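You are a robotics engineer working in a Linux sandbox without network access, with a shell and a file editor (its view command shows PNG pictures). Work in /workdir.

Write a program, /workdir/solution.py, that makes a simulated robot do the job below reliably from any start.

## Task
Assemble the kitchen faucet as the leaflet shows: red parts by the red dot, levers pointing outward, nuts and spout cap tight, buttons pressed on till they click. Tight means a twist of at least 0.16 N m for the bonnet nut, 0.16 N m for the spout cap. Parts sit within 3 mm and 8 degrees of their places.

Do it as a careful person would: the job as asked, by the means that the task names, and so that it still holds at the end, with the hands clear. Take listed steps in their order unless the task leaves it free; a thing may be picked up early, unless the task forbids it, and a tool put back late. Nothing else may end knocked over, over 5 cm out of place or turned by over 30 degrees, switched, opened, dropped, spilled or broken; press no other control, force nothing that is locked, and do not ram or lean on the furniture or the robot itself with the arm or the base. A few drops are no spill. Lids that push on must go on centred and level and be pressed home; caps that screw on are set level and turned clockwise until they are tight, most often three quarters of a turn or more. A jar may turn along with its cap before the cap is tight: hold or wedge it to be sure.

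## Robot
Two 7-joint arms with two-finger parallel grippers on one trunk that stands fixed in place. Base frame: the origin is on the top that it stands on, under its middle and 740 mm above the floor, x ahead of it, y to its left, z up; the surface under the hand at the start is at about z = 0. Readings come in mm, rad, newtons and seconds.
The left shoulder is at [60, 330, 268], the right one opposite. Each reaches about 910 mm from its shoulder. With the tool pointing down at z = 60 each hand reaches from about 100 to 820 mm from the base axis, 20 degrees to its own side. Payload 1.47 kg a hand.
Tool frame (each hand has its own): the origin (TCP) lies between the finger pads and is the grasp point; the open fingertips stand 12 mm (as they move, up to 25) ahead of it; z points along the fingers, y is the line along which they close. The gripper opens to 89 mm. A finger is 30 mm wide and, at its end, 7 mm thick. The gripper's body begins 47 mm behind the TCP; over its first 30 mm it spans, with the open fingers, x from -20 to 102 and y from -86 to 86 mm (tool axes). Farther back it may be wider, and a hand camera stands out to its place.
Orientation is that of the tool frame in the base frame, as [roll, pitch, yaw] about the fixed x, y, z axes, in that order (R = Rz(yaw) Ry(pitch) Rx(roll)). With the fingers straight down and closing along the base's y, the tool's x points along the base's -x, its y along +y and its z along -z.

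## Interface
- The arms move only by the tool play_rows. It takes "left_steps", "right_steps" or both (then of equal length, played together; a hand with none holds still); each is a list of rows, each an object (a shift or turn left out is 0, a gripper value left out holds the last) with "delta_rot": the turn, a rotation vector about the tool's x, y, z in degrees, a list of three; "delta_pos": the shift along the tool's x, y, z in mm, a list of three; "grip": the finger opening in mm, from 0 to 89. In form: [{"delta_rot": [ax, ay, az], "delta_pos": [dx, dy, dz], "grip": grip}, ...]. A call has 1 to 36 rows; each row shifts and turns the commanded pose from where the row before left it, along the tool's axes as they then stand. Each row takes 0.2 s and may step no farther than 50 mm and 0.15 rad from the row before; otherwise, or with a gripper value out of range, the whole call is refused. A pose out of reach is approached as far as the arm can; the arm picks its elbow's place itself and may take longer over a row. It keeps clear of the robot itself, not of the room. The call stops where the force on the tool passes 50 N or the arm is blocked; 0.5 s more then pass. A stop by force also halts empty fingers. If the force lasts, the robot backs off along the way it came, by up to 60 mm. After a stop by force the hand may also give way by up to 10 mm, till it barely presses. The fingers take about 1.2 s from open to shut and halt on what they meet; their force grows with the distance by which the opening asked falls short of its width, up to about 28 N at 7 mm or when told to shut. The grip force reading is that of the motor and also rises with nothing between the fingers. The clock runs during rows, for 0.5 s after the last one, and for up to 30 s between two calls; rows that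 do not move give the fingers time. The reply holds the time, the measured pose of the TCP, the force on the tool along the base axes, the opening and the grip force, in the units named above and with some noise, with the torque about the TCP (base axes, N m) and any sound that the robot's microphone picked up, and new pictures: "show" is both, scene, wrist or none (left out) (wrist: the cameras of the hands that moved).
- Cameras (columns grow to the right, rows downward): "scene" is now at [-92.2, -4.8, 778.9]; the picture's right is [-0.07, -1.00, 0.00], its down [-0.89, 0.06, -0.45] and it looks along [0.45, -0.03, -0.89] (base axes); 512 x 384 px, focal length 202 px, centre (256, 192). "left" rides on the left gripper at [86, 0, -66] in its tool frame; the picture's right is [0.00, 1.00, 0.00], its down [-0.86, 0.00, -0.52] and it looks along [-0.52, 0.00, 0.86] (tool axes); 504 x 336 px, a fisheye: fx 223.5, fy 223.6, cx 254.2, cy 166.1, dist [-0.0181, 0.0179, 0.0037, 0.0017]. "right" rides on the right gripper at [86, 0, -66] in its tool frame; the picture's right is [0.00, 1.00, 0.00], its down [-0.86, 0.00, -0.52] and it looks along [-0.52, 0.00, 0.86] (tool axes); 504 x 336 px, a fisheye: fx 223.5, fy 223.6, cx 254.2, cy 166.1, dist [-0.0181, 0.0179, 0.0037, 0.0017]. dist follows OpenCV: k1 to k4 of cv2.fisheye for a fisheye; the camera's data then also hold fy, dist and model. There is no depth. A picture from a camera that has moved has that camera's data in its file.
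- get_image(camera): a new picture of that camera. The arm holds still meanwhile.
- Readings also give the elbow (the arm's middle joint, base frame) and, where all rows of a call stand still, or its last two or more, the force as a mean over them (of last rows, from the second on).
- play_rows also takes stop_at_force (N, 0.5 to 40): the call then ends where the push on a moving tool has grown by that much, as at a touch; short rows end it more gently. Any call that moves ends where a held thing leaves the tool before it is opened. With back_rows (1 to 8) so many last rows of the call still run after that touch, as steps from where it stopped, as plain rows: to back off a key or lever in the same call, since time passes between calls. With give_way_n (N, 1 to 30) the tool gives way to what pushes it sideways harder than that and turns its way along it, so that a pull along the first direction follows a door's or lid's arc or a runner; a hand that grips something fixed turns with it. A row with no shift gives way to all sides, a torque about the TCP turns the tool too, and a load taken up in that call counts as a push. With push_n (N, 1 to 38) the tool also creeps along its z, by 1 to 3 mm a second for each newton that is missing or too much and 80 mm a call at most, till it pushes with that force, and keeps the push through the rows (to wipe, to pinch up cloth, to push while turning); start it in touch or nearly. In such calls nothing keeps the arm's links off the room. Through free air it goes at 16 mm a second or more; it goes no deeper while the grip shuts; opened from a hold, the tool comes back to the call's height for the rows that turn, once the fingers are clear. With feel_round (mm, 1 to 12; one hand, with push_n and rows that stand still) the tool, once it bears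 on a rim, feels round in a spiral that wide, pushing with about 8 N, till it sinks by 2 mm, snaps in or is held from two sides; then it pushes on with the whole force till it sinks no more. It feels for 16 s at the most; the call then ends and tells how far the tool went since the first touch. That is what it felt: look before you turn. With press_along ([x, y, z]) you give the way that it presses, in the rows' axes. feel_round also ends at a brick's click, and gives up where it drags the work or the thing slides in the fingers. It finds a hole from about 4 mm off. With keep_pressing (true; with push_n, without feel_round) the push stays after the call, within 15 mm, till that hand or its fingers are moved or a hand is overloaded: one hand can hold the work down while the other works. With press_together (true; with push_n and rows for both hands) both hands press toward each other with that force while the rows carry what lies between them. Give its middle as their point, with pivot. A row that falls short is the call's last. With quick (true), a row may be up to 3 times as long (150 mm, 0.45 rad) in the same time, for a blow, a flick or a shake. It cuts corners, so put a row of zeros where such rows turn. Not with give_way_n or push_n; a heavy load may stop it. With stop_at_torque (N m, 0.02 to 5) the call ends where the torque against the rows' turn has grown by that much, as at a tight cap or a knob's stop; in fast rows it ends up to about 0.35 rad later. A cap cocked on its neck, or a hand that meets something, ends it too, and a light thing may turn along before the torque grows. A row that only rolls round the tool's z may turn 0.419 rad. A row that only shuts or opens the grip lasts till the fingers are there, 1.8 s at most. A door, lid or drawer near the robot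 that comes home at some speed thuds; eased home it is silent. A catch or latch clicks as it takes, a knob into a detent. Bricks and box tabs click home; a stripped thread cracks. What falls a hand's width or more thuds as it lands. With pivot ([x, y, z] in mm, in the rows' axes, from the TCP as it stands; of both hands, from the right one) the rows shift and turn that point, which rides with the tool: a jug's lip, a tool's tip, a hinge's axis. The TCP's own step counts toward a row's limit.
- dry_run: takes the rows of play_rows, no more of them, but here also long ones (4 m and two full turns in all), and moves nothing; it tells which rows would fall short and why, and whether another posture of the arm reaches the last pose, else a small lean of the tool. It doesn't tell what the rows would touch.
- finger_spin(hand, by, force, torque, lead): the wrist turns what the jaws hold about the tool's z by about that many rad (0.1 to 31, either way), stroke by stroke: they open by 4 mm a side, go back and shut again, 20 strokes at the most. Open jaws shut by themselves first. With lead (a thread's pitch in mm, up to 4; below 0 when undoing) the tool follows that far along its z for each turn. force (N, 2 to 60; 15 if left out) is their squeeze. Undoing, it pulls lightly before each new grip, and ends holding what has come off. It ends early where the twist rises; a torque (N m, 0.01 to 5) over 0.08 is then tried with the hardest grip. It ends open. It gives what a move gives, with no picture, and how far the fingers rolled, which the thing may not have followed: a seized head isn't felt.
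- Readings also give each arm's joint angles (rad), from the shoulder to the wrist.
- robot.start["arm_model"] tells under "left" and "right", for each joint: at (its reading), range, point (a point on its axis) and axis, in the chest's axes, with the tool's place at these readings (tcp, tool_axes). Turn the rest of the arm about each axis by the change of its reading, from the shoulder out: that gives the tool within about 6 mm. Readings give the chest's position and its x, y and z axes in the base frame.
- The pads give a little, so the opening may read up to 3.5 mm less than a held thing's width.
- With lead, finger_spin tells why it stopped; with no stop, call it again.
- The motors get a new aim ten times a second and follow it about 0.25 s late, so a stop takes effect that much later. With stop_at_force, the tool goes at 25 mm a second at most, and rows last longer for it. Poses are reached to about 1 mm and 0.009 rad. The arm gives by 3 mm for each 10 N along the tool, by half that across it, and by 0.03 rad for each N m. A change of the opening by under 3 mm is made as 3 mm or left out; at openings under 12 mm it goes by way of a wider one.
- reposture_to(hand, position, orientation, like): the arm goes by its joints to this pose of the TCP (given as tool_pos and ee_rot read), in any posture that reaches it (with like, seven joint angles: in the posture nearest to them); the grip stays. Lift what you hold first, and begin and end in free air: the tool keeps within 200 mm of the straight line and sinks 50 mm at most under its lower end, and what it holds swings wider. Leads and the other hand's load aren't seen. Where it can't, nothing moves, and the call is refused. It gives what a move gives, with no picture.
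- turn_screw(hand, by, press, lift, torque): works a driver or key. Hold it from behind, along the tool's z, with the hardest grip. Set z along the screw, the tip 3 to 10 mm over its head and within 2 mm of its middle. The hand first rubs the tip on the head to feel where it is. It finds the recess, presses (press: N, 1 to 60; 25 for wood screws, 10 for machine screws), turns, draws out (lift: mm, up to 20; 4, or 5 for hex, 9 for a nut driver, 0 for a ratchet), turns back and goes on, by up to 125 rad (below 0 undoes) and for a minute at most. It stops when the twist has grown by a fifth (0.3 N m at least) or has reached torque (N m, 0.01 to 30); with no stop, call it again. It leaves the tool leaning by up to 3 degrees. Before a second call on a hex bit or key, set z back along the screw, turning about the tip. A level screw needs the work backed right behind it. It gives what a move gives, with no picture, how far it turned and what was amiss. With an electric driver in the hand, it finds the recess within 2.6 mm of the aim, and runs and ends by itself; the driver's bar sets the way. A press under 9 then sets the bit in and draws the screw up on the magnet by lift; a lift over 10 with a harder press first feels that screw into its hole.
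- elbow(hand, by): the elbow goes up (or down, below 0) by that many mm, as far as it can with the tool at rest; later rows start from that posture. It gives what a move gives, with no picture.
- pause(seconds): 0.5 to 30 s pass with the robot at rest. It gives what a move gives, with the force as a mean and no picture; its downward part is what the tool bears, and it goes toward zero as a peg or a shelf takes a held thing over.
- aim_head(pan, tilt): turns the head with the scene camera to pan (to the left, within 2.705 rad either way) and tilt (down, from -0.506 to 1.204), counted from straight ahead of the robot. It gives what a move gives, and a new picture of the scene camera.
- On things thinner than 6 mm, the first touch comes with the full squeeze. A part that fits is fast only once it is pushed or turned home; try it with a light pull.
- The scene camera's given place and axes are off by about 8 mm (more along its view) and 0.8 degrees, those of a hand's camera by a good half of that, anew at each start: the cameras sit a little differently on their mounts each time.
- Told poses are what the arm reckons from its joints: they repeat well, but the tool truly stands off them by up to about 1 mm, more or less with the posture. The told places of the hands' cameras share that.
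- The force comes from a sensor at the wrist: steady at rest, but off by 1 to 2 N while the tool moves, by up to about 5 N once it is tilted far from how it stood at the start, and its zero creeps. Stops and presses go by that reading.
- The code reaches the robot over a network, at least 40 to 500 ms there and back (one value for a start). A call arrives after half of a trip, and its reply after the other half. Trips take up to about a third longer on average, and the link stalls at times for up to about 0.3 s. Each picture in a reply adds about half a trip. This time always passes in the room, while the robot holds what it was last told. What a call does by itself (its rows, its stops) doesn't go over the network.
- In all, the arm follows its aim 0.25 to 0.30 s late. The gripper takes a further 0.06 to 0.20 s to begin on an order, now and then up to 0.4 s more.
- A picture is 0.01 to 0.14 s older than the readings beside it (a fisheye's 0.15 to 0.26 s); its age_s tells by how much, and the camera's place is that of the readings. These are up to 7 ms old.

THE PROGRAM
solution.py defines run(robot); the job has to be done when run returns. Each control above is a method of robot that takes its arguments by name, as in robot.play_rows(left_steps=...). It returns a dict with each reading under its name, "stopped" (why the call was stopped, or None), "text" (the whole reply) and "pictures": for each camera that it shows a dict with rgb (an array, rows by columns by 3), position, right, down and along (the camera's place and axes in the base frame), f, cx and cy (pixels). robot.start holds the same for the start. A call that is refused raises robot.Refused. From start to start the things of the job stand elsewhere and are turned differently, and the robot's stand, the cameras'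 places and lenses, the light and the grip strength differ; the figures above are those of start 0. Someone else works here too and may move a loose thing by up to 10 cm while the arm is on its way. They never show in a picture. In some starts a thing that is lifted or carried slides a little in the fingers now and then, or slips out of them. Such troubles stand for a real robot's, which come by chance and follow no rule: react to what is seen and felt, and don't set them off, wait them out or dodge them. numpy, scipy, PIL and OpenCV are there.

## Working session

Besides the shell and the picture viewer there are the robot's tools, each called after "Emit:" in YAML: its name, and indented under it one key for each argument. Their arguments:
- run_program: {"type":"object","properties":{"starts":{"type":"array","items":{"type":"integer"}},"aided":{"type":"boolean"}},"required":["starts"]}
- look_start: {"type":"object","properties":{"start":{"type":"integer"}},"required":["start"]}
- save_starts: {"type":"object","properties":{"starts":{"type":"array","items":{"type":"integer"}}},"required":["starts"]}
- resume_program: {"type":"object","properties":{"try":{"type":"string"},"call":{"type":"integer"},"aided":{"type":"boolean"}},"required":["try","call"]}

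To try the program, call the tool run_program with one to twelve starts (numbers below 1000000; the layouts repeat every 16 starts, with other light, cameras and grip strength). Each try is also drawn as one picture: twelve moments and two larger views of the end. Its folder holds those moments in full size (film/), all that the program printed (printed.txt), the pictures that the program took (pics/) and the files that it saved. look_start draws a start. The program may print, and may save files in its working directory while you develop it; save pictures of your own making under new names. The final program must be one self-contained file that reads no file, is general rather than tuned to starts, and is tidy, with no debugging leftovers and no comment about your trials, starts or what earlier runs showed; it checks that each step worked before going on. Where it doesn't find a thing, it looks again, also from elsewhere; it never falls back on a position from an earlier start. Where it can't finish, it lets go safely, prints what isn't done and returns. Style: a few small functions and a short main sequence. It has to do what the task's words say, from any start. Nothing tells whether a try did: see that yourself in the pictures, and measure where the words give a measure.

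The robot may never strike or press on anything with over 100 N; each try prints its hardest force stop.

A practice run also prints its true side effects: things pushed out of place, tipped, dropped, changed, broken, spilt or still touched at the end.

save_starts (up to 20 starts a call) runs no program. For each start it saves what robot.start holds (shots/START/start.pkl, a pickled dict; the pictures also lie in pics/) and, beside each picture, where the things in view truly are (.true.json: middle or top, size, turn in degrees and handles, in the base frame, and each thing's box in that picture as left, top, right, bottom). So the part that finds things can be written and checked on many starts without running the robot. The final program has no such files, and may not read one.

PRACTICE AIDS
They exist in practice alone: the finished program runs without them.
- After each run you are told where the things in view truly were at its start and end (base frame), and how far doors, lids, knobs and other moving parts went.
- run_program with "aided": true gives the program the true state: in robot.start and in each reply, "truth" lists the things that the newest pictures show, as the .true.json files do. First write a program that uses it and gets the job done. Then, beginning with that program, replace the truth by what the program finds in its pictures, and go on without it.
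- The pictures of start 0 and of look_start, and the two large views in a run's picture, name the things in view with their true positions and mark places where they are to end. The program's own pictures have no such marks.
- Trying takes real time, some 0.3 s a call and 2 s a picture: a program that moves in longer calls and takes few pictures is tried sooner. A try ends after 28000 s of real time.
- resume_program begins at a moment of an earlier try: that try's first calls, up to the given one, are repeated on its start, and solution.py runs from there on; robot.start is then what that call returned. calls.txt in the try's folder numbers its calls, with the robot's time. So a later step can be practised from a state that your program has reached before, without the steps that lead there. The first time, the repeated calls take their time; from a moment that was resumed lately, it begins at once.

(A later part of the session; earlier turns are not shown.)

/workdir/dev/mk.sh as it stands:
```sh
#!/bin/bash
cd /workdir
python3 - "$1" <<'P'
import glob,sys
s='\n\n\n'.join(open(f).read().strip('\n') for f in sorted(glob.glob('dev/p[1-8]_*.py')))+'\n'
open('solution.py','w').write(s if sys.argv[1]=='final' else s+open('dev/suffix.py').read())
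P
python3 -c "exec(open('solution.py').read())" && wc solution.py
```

Emit:
run_program:
  starts: [2004,2005,2008,2009]

```text
start 2004: the program ran to its end; ended at 1354 s after 621 calls; force stops 0; side effects: none; picture: runs/027_start2004/film.png
truly, at the start (base frame, mm): hot cartridge middle [107.0, 140.0, 30.0], turned 133.0 degrees; bell cover middle [289.0, 253.0, 20.0], turned -110.0 degrees; lever handle middle [61.0, -196.0, 8.0], turned 57.0 degrees; cold cartridge middle [300.0, 82.0, 30.0], turned -138.0 degrees; bell cover middle [320.0, 402.0, 20.0], turned -31.0 degrees; lever handle middle [185.0, -327.0, 8.0], turned -69.0 degrees; spray diverter middle [319.0, 148.0, 14.0], turned -1.0 degrees; bearing ring middle [297.0, 501.0, 5.0], turned 123.0 degrees; swivel spout middle [475.0, -229.0, 24.0], turned -69.0 degrees; bonnet nut middle [256.0, 20.0, 8.0], turned 174.0 degrees; hot button middle [187.0, -93.0, 6.0], turned -120.0 degrees; bonnet nut middle [182.0, 222.0, 8.0], turned -21.0 degrees; cold button middle [182.0, -37.0, 6.0], turned -102.0 degrees; spout cap middle [308.0, -162.0, 16.0], turned -81.0 degrees; leaflet middle [601.0, 167.0, 133.0], turned -103.0 degrees
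truly, at the end (base frame, mm): hot cartridge middle [400.0, 152.0, 93.0], turned -90.0 degrees; bell cover middle [401.0, 152.0, 82.0], turned -110.0 degrees; lever handle middle [401.0, -78.0, 110.0], turned -90.0 degrees; bell cover middle [401.0, -53.0, 82.0], turned -76.0 degrees; lever handle middle [401.0, 179.0, 110.0], turned 90.0 degrees; bearing ring middle [401.0, 50.0, 67.0], turned 30.0 degrees; swivel spout middle [330.0, 50.0, 114.0], turned -91.0 degrees; hot button middle [400.0, 152.0, 125.0], turned -119.0 degrees; cold button middle [400.0, -52.0, 125.0], turned -132.0 degrees; spout cap middle [400.0, 50.0, 128.0], turned 29.0 degrees
the red cartridge has slipped out
fitted: red cartridge
fitted: blue cartridge
fitted: nut
fitted: nut
fitted: bell
fitted: bell
fitted: diverter
fitted: ring
fitted: spout
fitted: cap
fitted: lever
fitted: lever
fitted: red button
fitted: blue button

start 2005: the program ran to its end; ended at 1636 s after 733 calls; force stops 0; side effects: none; picture: runs/027_start2005/film.png
truly, at the start (base frame, mm): hot cartridge middle [459.0, 304.0, 30.0], turned 69.0 degrees; bell cover middle [282.0, 371.0, 20.0], turned 93.0 degrees; lever handle middle [219.0, -172.0, 8.0], turned 86.0 degrees; cold cartridge middle [215.0, 297.0, 30.0], turned 73.0 degrees; bell cover middle [506.0, 435.0, 20.0], turned -43.0 degrees; lever handle middle [313.0, -320.0, 8.0], turned -93.0 degrees; spray diverter middle [340.0, 376.0, 14.0], turned 52.0 degrees; bearing ring middle [226.0, 72.0, 5.0], turned -127.0 degrees; swivel spout middle [438.0, -330.0, 55.0], turned -10.0 degrees; bonnet nut middle [77.0, 61.0, 8.0], turned -180.0 degrees; hot button middle [131.0, -211.0, 6.0], turned -62.0 degrees; bonnet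 nut middle [232.0, 219.0, 8.0], turned 22.0 degrees; cold button middle [294.0, -32.0, 6.0], turned 149.0 degrees; spout cap middle [278.0, -224.0, 16.0], turned -156.0 degrees; leaflet middle [620.0, 122.0, 133.0], turned -88.0 degrees
truly, at the end (base frame, mm): bell cover middle [401.0, 101.0, 82.0], turned 47.0 degrees; lever handle middle [401.0, -128.0, 110.0], turned -90.0 degrees; bell cover middle [401.0, -103.0, 82.0], turned -80.0 degrees; lever handle middle [400.0, 128.0, 110.0], turned 91.0 degrees; bearing ring middle [401.0, -1.0, 67.0], turned -127.0 degrees; swivel spout middle [330.0, 0.0, 114.0], turned -91.0 degrees; hot button middle [400.0, 102.0, 125.0], turned 17.0 degrees; cold button middle [400.0, -102.0, 125.0], turned -111.0 degrees; spout cap middle [400.0, 0.0, 128.0], turned -36.0 degrees
fitted: red cartridge
fitted: blue cartridge
fitted: nut
fitted: nut
fitted: bell
fitted: bell
fitted: diverter
fitted: ring
the spout has slipped out
the spout has slipped out
fitted: spout
fitted: cap
fitted: lever
fitted: lever
fitted: red button
fitted: blue button

start 2008: the program ran to its end; ended at 1204 s after 625 calls; force stops 0; side effects: none; picture: runs/027_start2008/film.png
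truly, at the start (base frame, mm): hot cartridge middle [270.0, -54.0, 30.0], turned 57.0 degrees; bell cover middle [283.0, -122.0, 20.0], turned 82.0 degrees; lever handle middle [112.0, -453.0, 8.0], turned -9.0 degrees; cold cartridge middle [283.0, 181.0, 30.0], turned 117.0 degrees; bell cover middle [518.0, 126.0, 20.0], turned -7.0 degrees; lever handle middle [340.0, -584.0, 8.0], turned -32.0 degrees; spray diverter middle [344.0, 129.0, 14.0], turned 164.0 degrees; bearing ring middle [334.0, 270.0, 5.0], turned -178.0 degrees; swivel spout middle [505.0, -537.0, 24.0], turned 169.0 degrees; bonnet nut middle [261.0, 48.0, 8.0], turned 132.0 degrees; hot button middle [216.0, -417.0, 6.0], turned 123.0 degrees; bonnet nut middle [162.0, 205.0, 8.0], turned -122.0 degrees; cold button middle [270.0, -223.0, 6.0], turned 115.0 degrees; spout cap middle [288.0, -394.0, 16.0], turned 70.0 degrees; leaflet middle [621.0, -175.0, 133.0], turned -84.0 degrees
truly, at the end (base frame, mm): hot cartridge middle [400.0, -48.0, 93.0], turned 89.0 degrees; bell cover middle [400.0, -48.0, 82.0], turned 82.0 degrees; lever handle middle [399.0, -279.0, 110.0], turned -91.0 degrees; cold cartridge middle [400.0, -252.0, 93.0], turned 89.0 degrees; bell cover middle [400.0, -252.0, 82.0], turned -52.0 degrees; lever handle middle [401.0, -22.0, 110.0], turned 89.0 degrees; spray diverter middle [401.0, -150.0, 122.0], turned 150.0 degrees; bearing ring middle [400.0, -150.0, 66.0], turned 140.0 degrees; swivel spout middle [330.0, -149.0, 114.0], turned -91.0 degrees; hot button middle [400.0, -48.0, 125.0], turned -176.0 degrees; cold button middle [400.0, -252.0, 125.0], turned -171.0 degrees; spout cap middle [400.0, -150.0, 128.0], turned -146.0 degrees
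fitted: red cartridge
fitted: blue cartridge
fitted: nut
fitted: nut
fitted: bell
fitted: bell
fitted: diverter
fitted: ring
fitted: spout
fitted: cap
fitted: lever
fitted: lever
fitted: red button
fitted: blue button

start 2009: the program ran to its end; ended at 1326 s after 615 calls; force stops 0; side effects: none; picture: runs/027_start2009/film.png
truly, at the start (base frame, mm): hot cartridge middle [333.0, 330.0, 30.0], turned 18.0 degrees; bell cover middle [322.0, 74.0, 20.0], turned 12.0 degrees; lever handle middle [241.0, -571.0, 8.0], turned 17.0 degrees; cold cartridge middle [91.0, 109.0, 30.0], turned -166.0 degrees; bell cover middle [283.0, 163.0, 20.0], turned -137.0 degrees; lever handle middle [237.0, -286.0, 8.0], turned 27.0 degrees; spray diverter middle [327.0, -1.0, 14.0], turned -33.0 degrees; bearing ring middle [555.0, 269.0, 5.0], turned -49.0 degrees; swivel spout middle [443.0, -446.0, 25.0], turned -77.0 degrees; bonnet nut middle [187.0, -120.0, 8.0], turned 20.0 degrees; hot button middle [273.0, -466.0, 6.0], turned 123.0 degrees; bonnet nut middle [188.0, 155.0, 8.0], turned 13.0 degrees; cold button middle [281.0, -370.0, 6.0], turned 131.0 degrees; spout cap middle [275.0, -175.0, 16.0], turned 156.0 degrees; leaflet middle [588.0, -120.0, 133.0], turned -89.0 degrees
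truly, at the end (base frame, mm): hot cartridge middle [400.0, -48.0, 93.0], turned -90.0 degrees; bell cover middle [401.0, -49.0, 82.0], turned 11.0 degrees; lever handle middle [401.0, -279.0, 110.0], turned -89.0 degrees; bell cover middle [400.0, -252.0, 82.0], turned -166.0 degrees; lever handle middle [400.0, -22.0, 110.0], turned 90.0 degrees; swivel spout middle [330.0, -149.0, 114.0], turned -92.0 degrees; hot button middle [400.0, -48.0, 125.0], turned -147.0 degrees; cold button middle [400.0, -252.0, 125.0], turned 146.0 degrees; spout cap middle [400.0, -150.0, 128.0], turned -97.0 degrees
fitted: red cartridge
fitted: blue cartridge
fitted: nut
fitted: nut
fitted: bell
fitted: bell
fitted: diverter
fitted: ring
fitted: spout
fitted: cap
fitted: lever
fitted: lever
fitted: red button
fitted: blue button
```

```bash
cd /workdir; cp solution.py dev/final_027.py; ls runs/027_start2005 runs/027_start2005/film; cat runs/027_start2005/printed.txt | tail -5; head -c 1500 runs/027_start2005/calls.txt
```

```text
runs/027_start2005:
calls.txt
film
film.png
pics
printed.txt
solution.py

runs/027_start2005/film:
00_0s.png
01_46s.png
02_92s.png
03_139s.png
04_225s.png
05_350s.png
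06_576s.png
07_797s.png
08_1048s.png
09_1251s.png
10_1462s.png
11_1636s.png
fitted: cap
fitted: lever
fitted: lever
fitted: red button
fitted: blue button
1 0.1 s dry_run
2 4.3 s play_rows
3 4.5 s dry_run
4 12.5 s play_rows
5 14.4 s play_rows
6 15.3 s play_rows
7 15.6 s dry_run
8 18.3 s play_rows
9 19.2 s play_rows
10 19.5 s dry_run
11 22.4 s play_rows
12 23.3 s play_rows
13 23.6 s dry_run
14 25.9 s play_rows
15 26.8 s play_rows
16 27.0 s dry_run
17 29.7 s play_rows
18 30.6 s play_rows
19 30.9 s dry_run
20 33.2 s play_rows
21 34.1 s play_rows
22 34.3 s dry_run
23 36.8 s play_rows
24 37.7 s play_rows
25 38.0 s dry_run
26 45.5 s play_rows
27 45.7 s dry_run
28 49.2 s play_rows
29 50.1 s play_rows
30 50.4 s dry_run
31 53.1 s play_rows
32 54.0 s play_rows
33 54.2 s dry_run
34 57.1 s play_rows
35 58.0 s play_rows
36 58.3 s dry_run
37 60.6 s play_rows
38 61.5 s play_rows
39 61.8 s dry_run
40 64.5 s play_rows
41 65.4 s play_rows
42 65.6 s dry_run
43 68.1 s play_rows
44 69.0 s play_rows
45 69.3 s dry_run
46 71.8 s play_rows
47 72.7 s play_rows
48 86.5 s dry_run
49 91.6 s play_rows
50 92.5 s play_rows
51 92.7 s dry_run
52 96.3 s play_rows
53 97.2 s play_rows
54 97.4 s dry_run
55 101.3 s play_rows
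56 102.3 s play_rows
57 102.5 s dry_run
58 105.8 s play_rows
59 106.7 s play_rows
60 107.0 s dry_run
61 114.9 s play_rows
62 116.0 s play_rows
63 116.2 s dry_run
64 124.1 s play_rows
65 125.2 s play_rows
66 126.2 s play_rows
67 126.4 s dry_run
68 129.7 s play_rows
69 130.6 s play_rows
70 130.9 s dry_run
71 134.8 s play_rows
72 135.7 s play_rows
73 136.0 s dry_run
74 139.3 s play_rows
75 140.2 s play_rows
76 170.4 s dry_run
77 178.4 s play_rows
7
```

View /workdir/runs/027_start2005/film.png

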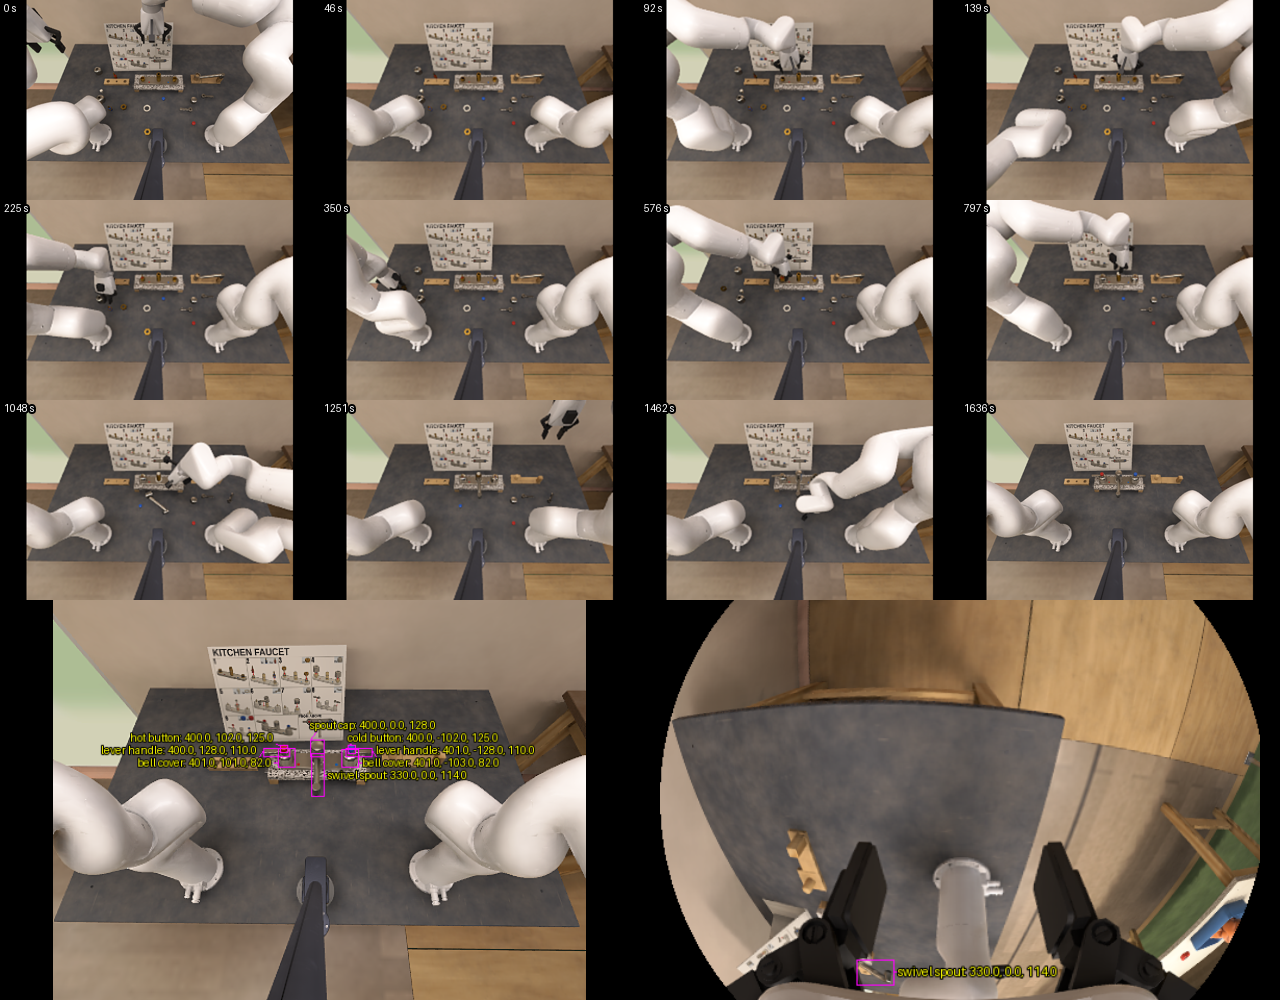

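```bash
cd /workdir; dev/mk.sh; grep -h "finger_spin" runs/026_start*/log.txt | sed -E 's/.*finger_spin//' | cut -c1-330 | head -30; df -h /workdir | tail -1; du -sh runs
```

```text
 1615  9762 76628 solution.py
 {'by': 4.0, 'force': 60, 'torque': 0.25, 'lead': 1.6} p=[400.4  52.3 101.3] yaw=-32 F=[ 0.   0.  -0.4] Tz=-0.01 g=51.1 fingers rolled: 1.449 | strokes: 3 | stopped: the twist at the wrist rose to the torque asked for
 {'by': 4.0, 'force': 60, 'torque': 0.25, 'lead': 1.6} p=[ 401.3 -152.   101.4] yaw=-30 F=[-0.2 -0.1 -0.4] Tz=0.0 g=51.1 fingers rolled: 1.449 | strokes: 3 | stopped: the twist at the wrist rose to the torque asked for
 {'by': 4.0, 'force': 60, 'torque': 0.25, 'lead': 1.6} p=[400.2 -49.4 143.2] yaw=31 F=[-0.6 -0.3  0.6] Tz=0.0 g=58.0 fingers rolled: 1.449 | strokes: 3 | stopped: the twist at the wrist rose to the torque asked for
 {'by': 4.0, 'force': 60, 'torque': 0.25, 'lead': 1.6} p=[400.1  51.7 101.6] yaw=-33 F=[ 0.1  0.2 -0.6] Tz=-0.01 g=51.2 fingers rolled: 1.449 | strokes: 3 | stopped: the twist at the wrist rose to the torque asked for
 {'by': 4.0, 'force': 60, 'torque': 0.25, 'lead': 1.6} p=[ 399.8 -152.4   99.8] yaw=-31 F=[ 0.2  0.  -0.2] Tz=-0.01 g=51.2 fingers rolled: 1.449 | strokes: 3 | stopped: the twist at the wrist rose to the torque asked for
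 {'by': 4.0, 'force': 60, 'torque': 0.25, 'lead': 1.6} p=[400.1 -49.9 143.3] yaw=36 F=[ 0.5  0.2 -0.3] Tz=-0.01 g=58.2 fingers rolled: 1.449 | strokes: 3 | stopped: the twist at the wrist rose to the torque asked for
 {'by': 4.0, 'force': 60, 'torque': 0.25, 'lead': 1.6} p=[400.1  51.8 102.2] yaw=-31 F=[-0.1 -0.4  0.1] Tz=0.01 g=51.1 fingers rolled: 1.449 | strokes: 3 | stopped: the twist at the wrist rose to the torque asked for
 {'by': 4.0, 'force': 60, 'torque': 0.25, 'lead': 1.6} p=[ 400.3 -152.1  102.2] yaw=-31 F=[-0.2  0.2  0.3] Tz=0.02 g=51.1 fingers rolled: 1.449 | strokes: 3 | stopped: the twist at the wrist rose to the torque asked for
 {'by': 4.0, 'force': 60, 'torque': 0.25, 'lead': 1.6} p=[400.  -49.6 143.3] yaw=34 F=[-0.6 -0.1 -0.2] Tz=-0.02 g=58.3 fingers rolled: 1.449 | strokes: 3 | stopped: the twist at the wrist rose to the torque asked for
 {'by': 4.0, 'force': 60, 'torque': 0.25, 'lead': 1.6} p=[400.5 101.9 100.8] yaw=-30 F=[ 0.9  0.1 -0.5] Tz=-0.02 g=51.1 fingers rolled: 1.449 | strokes: 3 | stopped: the twist at the wrist rose to the torque asked for
 {'by': 4.0, 'force': 60, 'torque': 0.25, 'lead': 1.6} p=[ 400.2 -102.2  101.5] yaw=-32 F=[ 0.7  0.3 -0.4] Tz=-0.02 g=51.1 fingers rolled: 1.449 | strokes: 3 | stopped: the twist at the wrist rose to the torque asked for
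 {'by': 4.0, 'force': 60, 'torque': 0.25, 'lead': 1.6} p=[400.6  -0.2 137.7] yaw=15 F=[ 0.3 -0.3 -0.2] Tz=0.04 g=59.3 fingers rolled: 1.449 | strokes: 3 | stopped: the twist at the wrist rose to the torque asked for
 {'by': 4.0, 'force': 60, 'torque': 0.25, 'lead': 1.6} p=[400.1 -47.9 101.7] yaw=29 F=[0.1 0.1 0.2] Tz=-0.02 g=51.2 fingers rolled: 1.484 | strokes: 3 | stopped: the twist at the wrist rose to the torque asked for
 {'by': 4.0, 'force': 60, 'torque': 0.25, 'lead': 1.6} p=[ 400.1 -252.2   99.5] yaw=30 F=[ 0.   0.  -0.1] Tz=-0.03 g=51.2 fingers rolled: 1.466 | strokes: 3 | stopped: the twist at the wrist rose to the torque asked for
 {'by': 4.0, 'force': 60, 'torque': 0.25, 'lead': 1.6} p=[ 400.2 -149.7  143.2] yaw=-70 F=[-0.2 -0.1  0.1] Tz=0.03 g=59.2 fingers rolled: 1.484 | strokes: 3 | stopped: the twist at the wrist rose to the torque asked for
 {'by': 4.0, 'force': 60, 'torque': 0.25, 'lead': 1.6} p=[400.2 -48.1 102.3] yaw=30 F=[ 0.2  0.2 -0.4] Tz=0.0 g=51.1 fingers rolled: 1.449 | strokes: 3 | stopped: the twist at the wrist rose to the torque asked for
 {'by': 4.0, 'force': 60, 'torque': 0.25, 'lead': 1.6} p=[ 400.3 -251.9  101.7] yaw=29 F=[ 0.1  0.5 -0.4] Tz=0.0 g=51.1 fingers rolled: 1.449 | strokes: 3 | stopped: the twist at the wrist rose to the torque asked for
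 {'by': 4.0, 'force': 60, 'torque': 0.25, 'lead': 1.6} p=[ 399.8 -150.1  144.4] yaw=20 F=[ 0.1  0.1 -0.2] Tz=-0.01 g=58.9 fingers rolled: 1.449 | strokes: 3 | stopped: the twist at the wrist rose to the torque asked for
/dev/vda        252G  4.1G   78G   6% /
2.7G	runs
```

Emit:
run_program:
  starts: [2000,2003,2006,2012,2013,2015,2002,2011]
  aided: true

```text
start 2000: the program ran to its end; ended at 2068 s after 717 calls; force stops 0; side effects: none; picture: runs/028_start2000/film.png
truly, at the start (base frame, mm): hot cartridge middle [476.0, 135.0, 30.0], turned 133.0 degrees; bell cover middle [268.0, 302.0, 20.0], turned 67.0 degrees; lever handle middle [186.0, -110.0, 8.0], turned -4.0 degrees; cold cartridge middle [489.0, -53.0, 30.0], turned -104.0 degrees; bell cover middle [506.0, 253.0, 20.0], turned 169.0 degrees; lever handle middle [145.0, -169.0, 8.0], turned -169.0 degrees; spray diverter middle [419.0, 362.0, 14.0], turned -9.0 degrees; bearing ring middle [342.0, 343.0, 5.0], turned 91.0 degrees; swivel spout middle [375.0, -396.0, 29.0], turned 144.0 degrees; bonnet nut middle [173.0, 4.0, 8.0], turned -149.0 degrees; hot button middle [202.0, -262.0, 6.0], turned 75.0 degrees; bonnet nut middle [299.0, 65.0, 8.0], turned 24.0 degrees; cold button middle [178.0, -219.0, 6.0], turned -17.0 degrees; spout cap middle [339.0, -264.0, 16.0], turned 27.0 degrees; leaflet middle [654.0, -36.0, 133.0], turned -83.0 degrees
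truly, at the end (base frame, mm): hot cartridge middle [400.0, 52.0, 93.0], turned 90.0 degrees; bell cover middle [365.0, 540.0, 25.0], turned 41.0 degrees; lever handle middle [186.0, -110.0, 8.0], turned -4.0 degrees; cold cartridge middle [400.0, -152.0, 93.0], turned -90.0 degrees; bell cover middle [401.0, 51.0, 82.0], turned 125.0 degrees; lever handle middle [145.0, -169.0, 8.0], turned -169.0 degrees; spray diverter middle [419.0, 362.0, 14.0], turned -9.0 degrees; bearing ring middle [342.0, 343.0, 5.0], turned 91.0 degrees; swivel spout middle [375.0, -396.0, 29.0], turned 144.0 degrees; bonnet nut middle [400.0, -152.0, 83.0], turned -60.0 degrees; hot button middle [202.0, -262.0, 6.0], turned 75.0 degrees; cold button middle [178.0, -219.0, 6.0], turned -17.0 degrees; spout cap middle [339.0, -264.0, 16.0], turned 27.0 degrees
#270 the bell has slipped out
#297 no way to take the bell
#409 the fingers have no proper hold on the bell
#484 no way to take the bell
#504 the bell is not where it was
#524 the bell is not where it was
#544 the bell is not where it was
#567 the bell is not where it was
#589 the bell is not where it was
#609 the bell is not where it was
#629 the bell is not where it was
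#652 the bell is not where it was
#672 the bell is not where it was
#692 the bell is not where it was
#713 the bell is not where it was
#717 not done: bell, diverter, ring, spout, cap, lever, lever, red button, blue button
#717 cpu 1926 mem 391 calls 717

start 2003: the program ran to its end; ended at 1255 s after 640 calls; force stops 0; side effects: none; picture: runs/028_start2003/film.png
truly, at the start (base frame, mm): hot cartridge middle [188.0, 189.0, 30.0], turned 42.0 degrees; bell cover middle [92.0, 50.0, 20.0], turned 95.0 degrees; lever handle middle [283.0, -1.0, 8.0], turned -173.0 degrees; cold cartridge middle [462.0, 286.0, 30.0], turned 33.0 degrees; bell cover middle [579.0, 212.0, 20.0], turned -159.0 degrees; lever handle middle [332.0, -402.0, 8.0], turned 169.0 degrees; spray diverter middle [350.0, 262.0, 14.0], turned 167.0 degrees; bearing ring middle [494.0, 3.0, 5.0], turned 79.0 degrees; swivel spout middle [440.0, -372.0, 25.0], turned -141.0 degrees; bonnet nut middle [156.0, -18.0, 8.0], turned -88.0 degrees; hot button middle [180.0, -305.0, 6.0], turned -139.0 degrees; bonnet nut middle [304.0, 157.0, 8.0], turned 94.0 degrees; cold button middle [146.0, -235.0, 6.0], turned 29.0 degrees; spout cap middle [315.0, -298.0, 16.0], turned 63.0 degrees; leaflet middle [654.0, -58.0, 133.0], turned -95.0 degrees
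truly, at the end (base frame, mm): hot cartridge middle [400.0, 52.0, 93.0], turned 89.0 degrees; bell cover middle [400.0, -153.0, 82.0], turned 78.0 degrees; lever handle middle [400.0, 78.0, 110.0], turned 89.0 degrees; bell cover middle [401.0, 51.0, 82.0], turned 155.0 degrees; lever handle middle [399.0, -179.0, 110.0], turned -91.0 degrees; bearing ring middle [401.0, -50.0, 67.0], turned 32.0 degrees; swivel spout middle [330.0, -49.0, 114.0], turned -91.0 degrees; hot button middle [400.0, 52.0, 125.0], turned -123.0 degrees; cold button middle [400.0, -152.0, 125.0], turned 1.0 degrees; spout cap middle [400.0, -50.0, 128.0], turned -144.0 degrees
#640 cpu 228 mem 347 calls 640

start 2006: the program ran to its end; ended at 1520 s after 681 calls; force stops 0; side effects: none; picture: runs/028_start2006/film.png
truly, at the start (base frame, mm): hot cartridge middle [483.0, 21.0, 30.0], turned -26.0 degrees; bell cover middle [306.0, 221.0, 20.0], turned 19.0 degrees; lever handle middle [158.0, -405.0, 8.0], turned 52.0 degrees; cold cartridge middle [487.0, 270.0, 30.0], turned -169.0 degrees; bell cover middle [266.0, -84.0, 20.0], turned -112.0 degrees; lever handle middle [331.0, -393.0, 8.0], turned 59.0 degrees; spray diverter middle [357.0, 350.0, 14.0], turned 46.0 degrees; bearing ring middle [105.0, 62.0, 5.0], turned 103.0 degrees; swivel spout middle [495.0, -382.0, 31.0], turned 64.0 degrees; bonnet nut middle [299.0, 27.0, 8.0], turned -86.0 degrees; hot button middle [181.0, -194.0, 6.0], turned 8.0 degrees; bonnet nut middle [205.0, 336.0, 8.0], turned 27.0 degrees; cold button middle [150.0, -236.0, 6.0], turned 22.0 degrees; spout cap middle [315.0, -301.0, 16.0], turned 176.0 degrees; leaflet middle [638.0, 13.0, 133.0], turned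 -95.0 degrees
truly, at the end (base frame, mm): bell cover middle [400.0, -153.0, 82.0], turned -75.0 degrees; lever handle middle [400.0, -179.0, 110.0], turned -91.0 degrees; cold cartridge middle [400.0, -152.0, 93.0], turned 89.0 degrees; bell cover middle [400.0, 52.0, 82.0], turned -113.0 degrees; lever handle middle [401.0, 78.0, 110.0], turned 89.0 degrees; spray diverter middle [401.0, -50.0, 122.0], turned 2.0 degrees; bearing ring middle [401.0, -50.0, 67.0], turned 43.0 degrees; swivel spout middle [330.0, -49.0, 114.0], turned -91.0 degrees; hot button middle [400.0, 52.0, 125.0], turned 19.0 degrees; cold button middle [400.0, -152.0, 125.0], turned -8.0 degrees; spout cap middle [400.0, -50.0, 128.0], turned -30.0 degrees
#307 the bell is not where it was
#681 cpu 353 mem 348 calls 681

start 2012: the program ran to its end; ended at 2322 s after 1150 calls; force stops 0; side effects: none; picture: runs/028_start2012/film.png
truly, at the start (base frame, mm): hot cartridge middle [294.0, 249.0, 30.0], turned 63.0 degrees; bell cover middle [283.0, 133.0, 20.0], turned 44.0 degrees; lever handle middle [184.0, -306.0, 8.0], turned -66.0 degrees; cold cartridge middle [146.0, 179.0, 30.0], turned -77.0 degrees; bell cover middle [180.0, -169.0, 20.0], turned 92.0 degrees; lever handle middle [292.0, -594.0, 8.0], turned 87.0 degrees; spray diverter middle [463.0, -52.0, 14.0], turned 37.0 degrees; bearing ring middle [110.0, 51.0, 5.0], turned -8.0 degrees; swivel spout middle [444.0, -559.0, 29.0], turned -121.0 degrees; bonnet nut middle [259.0, -2.0, 8.0], turned -169.0 degrees; hot button middle [181.0, -481.0, 6.0], turned 117.0 degrees; bonnet nut middle [161.0, -18.0, 8.0], turned 71.0 degrees; cold button middle [231.0, -422.0, 6.0], turned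 47.0 degrees; spout cap middle [295.0, -460.0, 16.0], turned -50.0 degrees; leaflet middle [597.0, -156.0, 133.0], turned -92.0 degrees
truly, at the end (base frame, mm): hot cartridge middle [350.0, -98.0, 93.0], turned 90.0 degrees; bell cover middle [350.0, -302.0, 82.0], turned -16.0 degrees; lever handle middle [350.0, -72.0, 110.0], turned 90.0 degrees; cold cartridge middle [350.0, -302.0, 93.0], turned -90.0 degrees; bell cover middle [350.0, -98.0, 82.0], turned 66.0 degrees; lever handle middle [351.0, -329.0, 110.0], turned -90.0 degrees; spray diverter middle [351.0, -200.0, 122.0], turned 22.0 degrees; bearing ring middle [351.0, -200.0, 67.0], turned -56.0 degrees; swivel spout middle [280.0, -200.0, 114.0], turned -91.0 degrees; hot button middle [350.0, -98.0, 125.0], turned -176.0 degrees; cold button middle [350.0, -302.0, 125.0], turned 71.0 degrees; spout cap middle [350.0, -200.0, 128.0], turned 116.0 degrees
#168 no way to bring the blue cartridge to its seat
#217 no way to bring the blue cartridge to its seat
#312 no way to bring the blue cartridge to its seat
#408 no way to bring the blue cartridge to its seat
#557 the fingers have no proper hold on the nut
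#687 the bell has slipped out
#842 the lever has slipped out
#1009 the lever has slipped out
#1150 cpu 747 mem 369 calls 1150

start 2013: the program ran to its end; ended at 1708 s after 778 calls; force stops 0; side effects: none; picture: runs/028_start2013/film.png
truly, at the start (base frame, mm): hot cartridge middle [203.0, -112.0, 30.0], turned 114.0 degrees; bell cover middle [53.0, -101.0, 20.0], turned 134.0 degrees; lever handle middle [477.0, -439.0, 8.0], turned 0.0 degrees; cold cartridge middle [183.0, 314.0, 30.0], turned -27.0 degrees; bell cover middle [410.0, 167.0, 20.0], turned 103.0 degrees; lever handle middle [163.0, -246.0, 8.0], turned 41.0 degrees; spray diverter middle [405.0, -82.0, 14.0], turned -136.0 degrees; bearing ring middle [190.0, -56.0, 5.0], turned 78.0 degrees; swivel spout middle [338.0, -430.0, 55.0], turned -10.0 degrees; bonnet nut middle [86.0, 113.0, 8.0], turned 135.0 degrees; hot button middle [195.0, -343.0, 6.0], turned -12.0 degrees; bonnet nut middle [86.0, -5.0, 8.0], turned 111.0 degrees; cold button middle [148.0, -143.0, 6.0], turned 65.0 degrees; spout cap middle [251.0, -314.0, 16.0], turned 51.0 degrees; leaflet middle [553.0, -137.0, 133.0], turned -85.0 degrees
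truly, at the end (base frame, mm): hot cartridge middle [300.0, 2.0, 93.0], turned 90.0 degrees; bell cover middle [300.0, -202.0, 82.0], turned -151.0 degrees; lever handle middle [300.0, 29.0, 110.0], turned 91.0 degrees; cold cartridge middle [300.0, -202.0, 93.0], turned -90.0 degrees; bell cover middle [300.0, 3.0, 82.0], turned 58.0 degrees; lever handle middle [300.0, -229.0, 110.0], turned -90.0 degrees; spray diverter middle [300.0, -100.0, 122.0], turned -137.0 degrees; bearing ring middle [301.0, -100.0, 67.0], turned 120.0 degrees; swivel spout middle [230.0, -100.0, 114.0], turned -91.0 degrees; hot button middle [300.0, 2.0, 125.0], turned -31.0 degrees; bonnet nut middle [300.0, -202.0, 82.0], turned -62.0 degrees; cold button middle [300.0, -202.0, 125.0], turned 45.0 degrees; spout cap middle [300.0, -100.0, 128.0], turned -128.0 degrees
#249 the nut is not where it was
#279 it found no way there; nothing moved
#777 cpu 389 mem 347 calls 777

start 2015: the program ran to its end; ended at 1337 s after 626 calls; force stops 0; side effects: none; picture: runs/028_start2015/film.png
truly, at the start (base frame, mm): hot cartridge middle [512.0, 136.0, 30.0], turned -11.0 degrees; bell cover middle [339.0, 114.0, 20.0], turned -37.0 degrees; lever handle middle [284.0, -223.0, 8.0], turned -22.0 degrees; cold cartridge middle [460.0, 302.0, 30.0], turned -94.0 degrees; bell cover middle [483.0, 75.0, 20.0], turned -85.0 degrees; lever handle middle [99.0, -511.0, 8.0], turned -127.0 degrees; spray diverter middle [310.0, -83.0, 14.0], turned -45.0 degrees; bearing ring middle [252.0, 134.0, 5.0], turned 124.0 degrees; swivel spout middle [487.0, -556.0, 24.0], turned -51.0 degrees; bonnet nut middle [203.0, -46.0, 8.0], turned 88.0 degrees; hot button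 middle [187.0, -353.0, 6.0], turned -162.0 degrees; bonnet nut middle [118.0, 50.0, 8.0], turned 82.0 degrees; cold button middle [148.0, -254.0, 6.0], turned -86.0 degrees; spout cap middle [308.0, -380.0, 16.0], turned -125.0 degrees; leaflet middle [661.0, -94.0, 133.0], turned -94.0 degrees
truly, at the end (base frame, mm): hot cartridge middle [400.0, -48.0, 93.0], turned -90.0 degrees; bell cover middle [399.0, -252.0, 82.0], turned -83.0 degrees; lever handle middle [400.0, -22.0, 110.0], turned 90.0 degrees; cold cartridge middle [400.0, -252.0, 93.0], turned -90.0 degrees; bell cover middle [401.0, -48.0, 82.0], turned -100.0 degrees; lever handle middle [400.0, -279.0, 110.0], turned -90.0 degrees; bearing ring middle [401.0, -150.0, 67.0], turned 105.0 degrees; swivel spout middle [330.0, -150.0, 114.0], turned -91.0 degrees; hot button middle [400.0, -48.0, 125.0], turned -131.0 degrees; cold button middle [400.0, -252.0, 125.0], turned 110.0 degrees; spout cap middle [400.0, -150.0, 128.0], turned 26.0 degrees
#626 cpu 264 mem 355 calls 626

start 2002: the program ran to its end; ended at 1386 s after 681 calls; force stops 0; side effects: none; picture: runs/028_start2002/film.png
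truly, at the start (base frame, mm): hot cartridge middle [137.0, 124.0, 30.0], turned -140.0 degrees; bell cover middle [127.0, -88.0, 20.0], turned -140.0 degrees; lever handle middle [103.0, -453.0, 8.0], turned -140.0 degrees; cold cartridge middle [334.0, 67.0, 30.0], turned -176.0 degrees; bell cover middle [307.0, 170.0, 20.0], turned -58.0 degrees; lever handle middle [496.0, -304.0, 8.0], turned 101.0 degrees; spray diverter middle [271.0, 51.0, 14.0], turned 156.0 degrees; bearing ring middle [314.0, 262.0, 5.0], turned 26.0 degrees; swivel spout middle [343.0, -517.0, 25.0], turned -43.0 degrees; bonnet nut middle [208.0, -133.0, 8.0], turned -27.0 degrees; hot button middle [161.0, -310.0, 6.0], turned -57.0 degrees; bonnet nut middle [189.0, -11.0, 8.0], turned -3.0 degrees; cold button middle [239.0, -341.0, 6.0], turned 51.0 degrees; spout cap middle [326.0, -162.0, 16.0], turned 157.0 degrees; leaflet middle [659.0, -184.0, 133.0], turned -90.0 degrees
truly, at the end (base frame, mm): hot cartridge middle [400.0, -48.0, 93.0], turned -90.0 degrees; bell cover middle [400.0, -252.0, 82.0], turned 161.0 degrees; lever handle middle [400.0, -278.0, 110.0], turned -91.0 degrees; cold cartridge middle [400.0, -252.0, 93.0], turned -90.0 degrees; bell cover middle [401.0, -49.0, 82.0], turned -60.0 degrees; lever handle middle [401.0, -22.0, 110.0], turned 90.0 degrees; bearing ring middle [401.0, -150.0, 67.0], turned -19.0 degrees; swivel spout middle [330.0, -150.0, 114.0], turned -91.0 degrees; hot button middle [400.0, -48.0, 125.0], turned -59.0 degrees; cold button middle [400.0, -252.0, 125.0], turned 66.0 degrees; spout cap middle [400.0, -150.0, 128.0], turned 32.0 degrees
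#681 cpu 296 mem 367 calls 681

start 2011: the program ran to its end; ended at 1743 s after 741 calls; force stops 0; side effects: none; picture: runs/028_start2011/film.png
truly, at the start (base frame, mm): hot cartridge middle [296.0, -75.0, 30.0], turned 113.0 degrees; bell cover middle [277.0, 57.0, 20.0], turned 13.0 degrees; lever handle middle [216.0, -83.0, 8.0], turned -101.0 degrees; cold cartridge middle [523.0, 288.0, 30.0], turned -135.0 degrees; bell cover middle [189.0, 268.0, 20.0], turned -112.0 degrees; lever handle middle [279.0, -281.0, 8.0], turned -94.0 degrees; spray diverter middle [498.0, 20.0, 14.0], turned 136.0 degrees; bearing ring middle [259.0, 378.0, 5.0], turned -118.0 degrees; swivel spout middle [443.0, -435.0, 22.0], turned -132.0 degrees; bonnet nut middle [135.0, 92.0, 8.0], turned 135.0 degrees; hot button middle [144.0, -229.0, 6.0], turned -49.0 degrees; bonnet nut middle [239.0, 186.0, 8.0], turned 179.0 degrees; cold button middle [300.0, -25.0, 6.0], turned 59.0 degrees; spout cap middle [345.0, -286.0, 16.0], turned 168.0 degrees; leaflet middle [673.0, -75.0, 133.0], turned -90.0 degrees
truly, at the end (base frame, mm): bell cover middle [401.0, 52.0, 82.0], turned 12.0 degrees; lever handle middle [400.0, -178.0, 110.0], turned -90.0 degrees; bell cover middle [401.0, -152.0, 82.0], turned -143.0 degrees; lever handle middle [400.0, 79.0, 110.0], turned 90.0 degrees; bearing ring middle [401.0, -50.0, 67.0], turned -162.0 degrees; swivel spout middle [330.0, -50.0, 114.0], turned -91.0 degrees; hot button middle [400.0, 52.0, 125.0], turned -64.0 degrees; cold button middle [400.0, -152.0, 125.0], turned -36.0 degrees; spout cap middle [400.0, -50.0, 128.0], turned -42.0 degrees
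#478 the fingers have no proper hold on the spout
#741 cpu 529 mem 380 calls 741
```

```bash
cd /workdir; dev/sm 028 2000 "FIT bell" "FIT diverter" 220 | awk 'NR<75'
```

```text
======== FIT bell after call 232
 = approach left square True handle 0 open 67.4 polar [ -9.8 451.7 38. -0. 0. 188. ] part in tool [ 0. -0. 38.] lean 0
 = sight bell at [503.7 253.2 20. ] yaw -2 lean 0 truth [506.0, 253.0, 20.0] yaw 169.0 tilt 0 err [-2.3 0.2 -0. ] merit 0.56
#244 t=496 L close_on>squeeze>grip 1 p=[504.5 254.1 38.1] yaw=-2 F=[-0.4 -0.3 -0.3] Tz=0.01 g=49.2 
 = check_hold held [ 1.1 0.2 37.9] lean 0.0 moved [ 0.5 -0.2 0. 0. 0. -0. ] merit 0.61 bell at [504.7 253.2 64.5] yaw -2 lean 0 truth [505.0, 253.0, 65.0] yaw 169.0 tilt 0 err [-0.3 0.2 -0.5]
 = check_hold held [ 1.1 0.2 37.8] lean 0.1 moved [ 0. -0.1 0.1 0. 0.1 -0. ] merit 0.57 bell at [399.3 51.7 156.7] yaw -45 lean 0 truth [400.0, 51.0, 157.0] yaw 126.0 tilt 0 err [-0.7 0.7 -0.3]
 = check_hold held [ 1.1 0.2 37.8] lean 0.2 moved [-0. -0. 0. -0. 0.1 0. ] merit 0.53 bell at [400.1 52.6 156.5] yaw -45 lean 0 truth [401.0, 52.0, 156.0] yaw 125.0 tilt 0 err [-0.9 0.6 0.5]
 = lower True above goal [ 0.4 -0.4 -0.5]
 = inspect off seat [ 0.4 -0.2 -0.5 0. 0. 0. ] merit 0.59 bell at [400. 51.8 81.7] yaw 0 lean 0 truth [401.0, 51.0, 82.0] yaw 125.0 tilt 0 err [-1. 0.8 -0.3]
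>> fitted: bell
======== FIT bell after call 258
 = approach left square False handle 0 open 67.4 polar [ -7.7 213.3 43.8 1.3 9.9 172.8] part in tool [ 4.2 -0. 43.8] lean 10
 = sight bell at [267.3 302.7 20. ] yaw 0 lean 0 truth [268.0, 302.0, 20.0] yaw 67.0 tilt 0 err [-0.7 0.7 -0. ] merit 0.51
#265 t=526 L close_on>squeeze>grip 1 p=[271. 301.7 43.7] yaw=-15 F=[ 0.1 0.7 -0.3] Tz=0.04 g=48.8 
 = check_hold held [ 4.6 0.1 43.5] lean 10.0 moved [ 0.3 -0.2 -0.1 -0. -0. 0. ] merit 0.50 bell at [272. 301.3 64.8] yaw 0 lean 0 truth [273.0, 301.0, 65.0] yaw 67.0 tilt 0 err [-1. 0.3 -0.2]
!! the bell has slipped out
======== FIT bell after call 272
 = search bell [104.1 32.8] [424.1 352.8] views 4
 37 [0.4, 0.95] bell at [363.1 94.7 40.8] yaw -4 lean 85 truth [401.0, 51.0, 82.0] yaw 125.0 tilt 0 err [-37.9 43.7 -41.2]
 = approach right square False handle 1 open 68.5 polar [ 56.2 529.2 57.2 -9.6 -36.5 218.9] part in tool [-4.2 -0. 20.8] lean 60
 = sight bell at [368.7 94.3 38.7] yaw -5 lean 81 truth [401.0, 51.0, 82.0] yaw 125.0 tilt 0 err [-32.3 43.3 -43.3] merit 0.46
 = approach right square False handle 1 open 68.5 polar [ 55.6 526.8 57.2 -13.2 -33.7 219.6] part in tool [ 0.3 0. 26.8] lean 60
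 = sight bell at [377.1 97.1 38.4] yaw -1 lean 76 truth [401.0, 51.0, 82.0] yaw 125.0 tilt 0 err [-23.9 46.1 -43.6] merit 0.42
!! no way to take the bell
======== FIT bell after call 298
 = search bell [217.1 -62.9] [537.1 257.1] views 4
 11 [0.3, 1.0] bell at [462.5 188.6 35.6] yaw 90 lean 91 truth [401.0, 51.0, 82.0] yaw 125.0 tilt 0 err [ 61.5 137.6 -46.4]
 = search bell (-20, -720) (720, 720) views 14
 38 [0.67, 1.0] bell at [ 27.4 669.3 25.5] yaw 180 lean 87 truth [365.0, 540.0, 25.0] yaw 41.0 tilt 92 err [-337.6 129.3 0.5]
 = search bell [-132.6 509.3] [187.4 829.3] views 4
 20 [0.34, 1.0] bell at [162.5 630.7 25. ] yaw 0 lean 85 truth [365.0, 540.0, 25.0] yaw 41.0 tilt 92 err [-202.5 90.7 0. ]
 = search bell [ 3.8 471. ] [323.8 791. ] views 4
 24 [0.35, 1.0] bell at [ 73. 628. 23.1] yaw 1 lean 96 truth [365.0, 540.0, 25.0] yaw 41.0 tilt 92 err [-292. 88. -1.9]
 = search bell [ 231.8 -569.5] [ 551.8 -249.5] views 4
 15 [0.35, 0.98] bell at [ 388.6 -410.1 22.2] yaw 58 lean 96 truth [401.0, 51.0, 82.0] yaw 125.0 tilt 0 err [ -12.4 -461.1 -59.8]
 = find_parts missing ['bell']
 = approach left square False handle 1 open 68.5 polar [ 86.4 300.2 42.9 18.7 -24.8 181.8] part in tool [ 8.5 -0. 24.8] lean 70
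 = sight bell at [ 72. 631. 23.3] yaw 1 lean 93 truth [365.0, 540.0, 25.0] yaw 41.0 tilt 92 err [-293. 91. -1.7] merit 0.33
#409 t=1025 L close_on>squeeze>grip 1 p=[ 77.2 632.6 42.7] yaw=85 F=[ 0.4 0. -0.3] Tz=0.03 g=36.9 
!! the fingers have no proper hold on the bell
======== FIT bell after call 411
 = search bell [-88. 471.] [232. 791.] views 4
 13 [0.3, 1.0] bell at [-20.4 669. 22.9] yaw -180 lean 87 truth [365.0, 540.0, 25.0] yaw 41.0 tilt 92 err [-385.4 129. -2.1]
 = search bell (-20, -720) (720, 720) views 14
 18 [0.54, 1.0] bell at [438.9 -24. 22.6] yaw -90 lean 101 truth [401.0, 51.0, 82.0] yaw 125.0 tilt 0 err [ 37.9 -75. -59.4]
 = search bell [ 278.9 -184. ] [598.9 136. ] views 4
 55 [0.72, 1.0] bell at [ 436.4 -137.1 22.7] yaw -90 lean 94 truth [401.0, 51.0, 82.0] yaw 125.0 tilt 0 err [ 35.4 -188.1 -59.3]
 = find_parts missing []
!! no way to take the bell
======== FIT bell after call 485
 = search bell [ 276.4 -297.1] [596.4 22.9] views 4
 57 [0.59, 1.0] bell at [445.4 -70.9 25.8] yaw -89 lean 97 truth [401.0, 51.0, 82.0] yaw 125.0 tilt 0 err [ 44.4 -121.9 -56.2]
 = approach right square False handle 1 open 68.5 polar [ 31.7 491.1 46.5 9.8 9.5 149.6] part in tool [-8. 0. 20.7] lean 110
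!! the bell is not where it was
======== FIT bell after call 505
 = search bell [ 285.4 -230.9] [605.4 89.1] views 4
 32 [0.44, 1.0] bell at [445.2 -92.2 26.5] yaw -91 lean 98 truth [401.0, 51.0, 82.0] yaw 125.0 tilt 0 err [ 44.2 -143.2 -55.5]
 = approach right square False handle 1 open 68.5 polar [ 28.5 471. 43.8 39.2 -16.7 157.5] part in tool [-7.6 0. 19.7] lean 100
!! the bell is not where it was
======== FIT bell after call 525
 = search bell [ 285.2 -252.2] [605.2 67.8] views 4
 50 [0.53, 1.0] bell at [446.2 -16.9 30.1] yaw -90 lean 95 truth [401.0, 51.0, 82.0] yaw 125.0 tilt 0 err [ 45.2 -67.9 -51.9]
 = approach right square False handle 1 open 68.5 polar [ 34.7 506.3 44.4 39.5 -18.1 151.7] part in tool [-7.6 0. 19.7] lean 100
!! the bell is not where it was
======== FIT bell after call 545
 = search bell [ 286.3 -189.4] [606.3 130.6] views 4
 36 [0.46, 1.0] bell at [445.8 -16.6 28. ] yaw -89 lean 95 truth [401.0, 51.0, 82.0] yaw 125.0 tilt 0 err [ 44.8 -67.6 -54. ]
 = approach left square False handle 1 open 68.5 polar [-38.7 532.8 45.8 -35.3 -19.8 213.7] part in tool [-7.6 0. 21.7] lean 100
!! the bell is not where it was
======== FIT bell after call 568
 = search bell [ 285.8 -176.6] [605.8 143.4] views 4
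 34 [0.44, 1.0] bell at [446.6 -84.2 27.5] yaw -90 lean 96 truth [401.0, 51.0, 82.0] yaw 125.0 tilt 0 err [ 45.6 -135.2 -54.5]
 = approach right square False handle 0 open 67.4 polar [ 26.5 408. 89.1 -14.2 -51.6 146. ] part in tool [ 3.4 -0. 34.5] lean 40
!! the bell is not where it was
```

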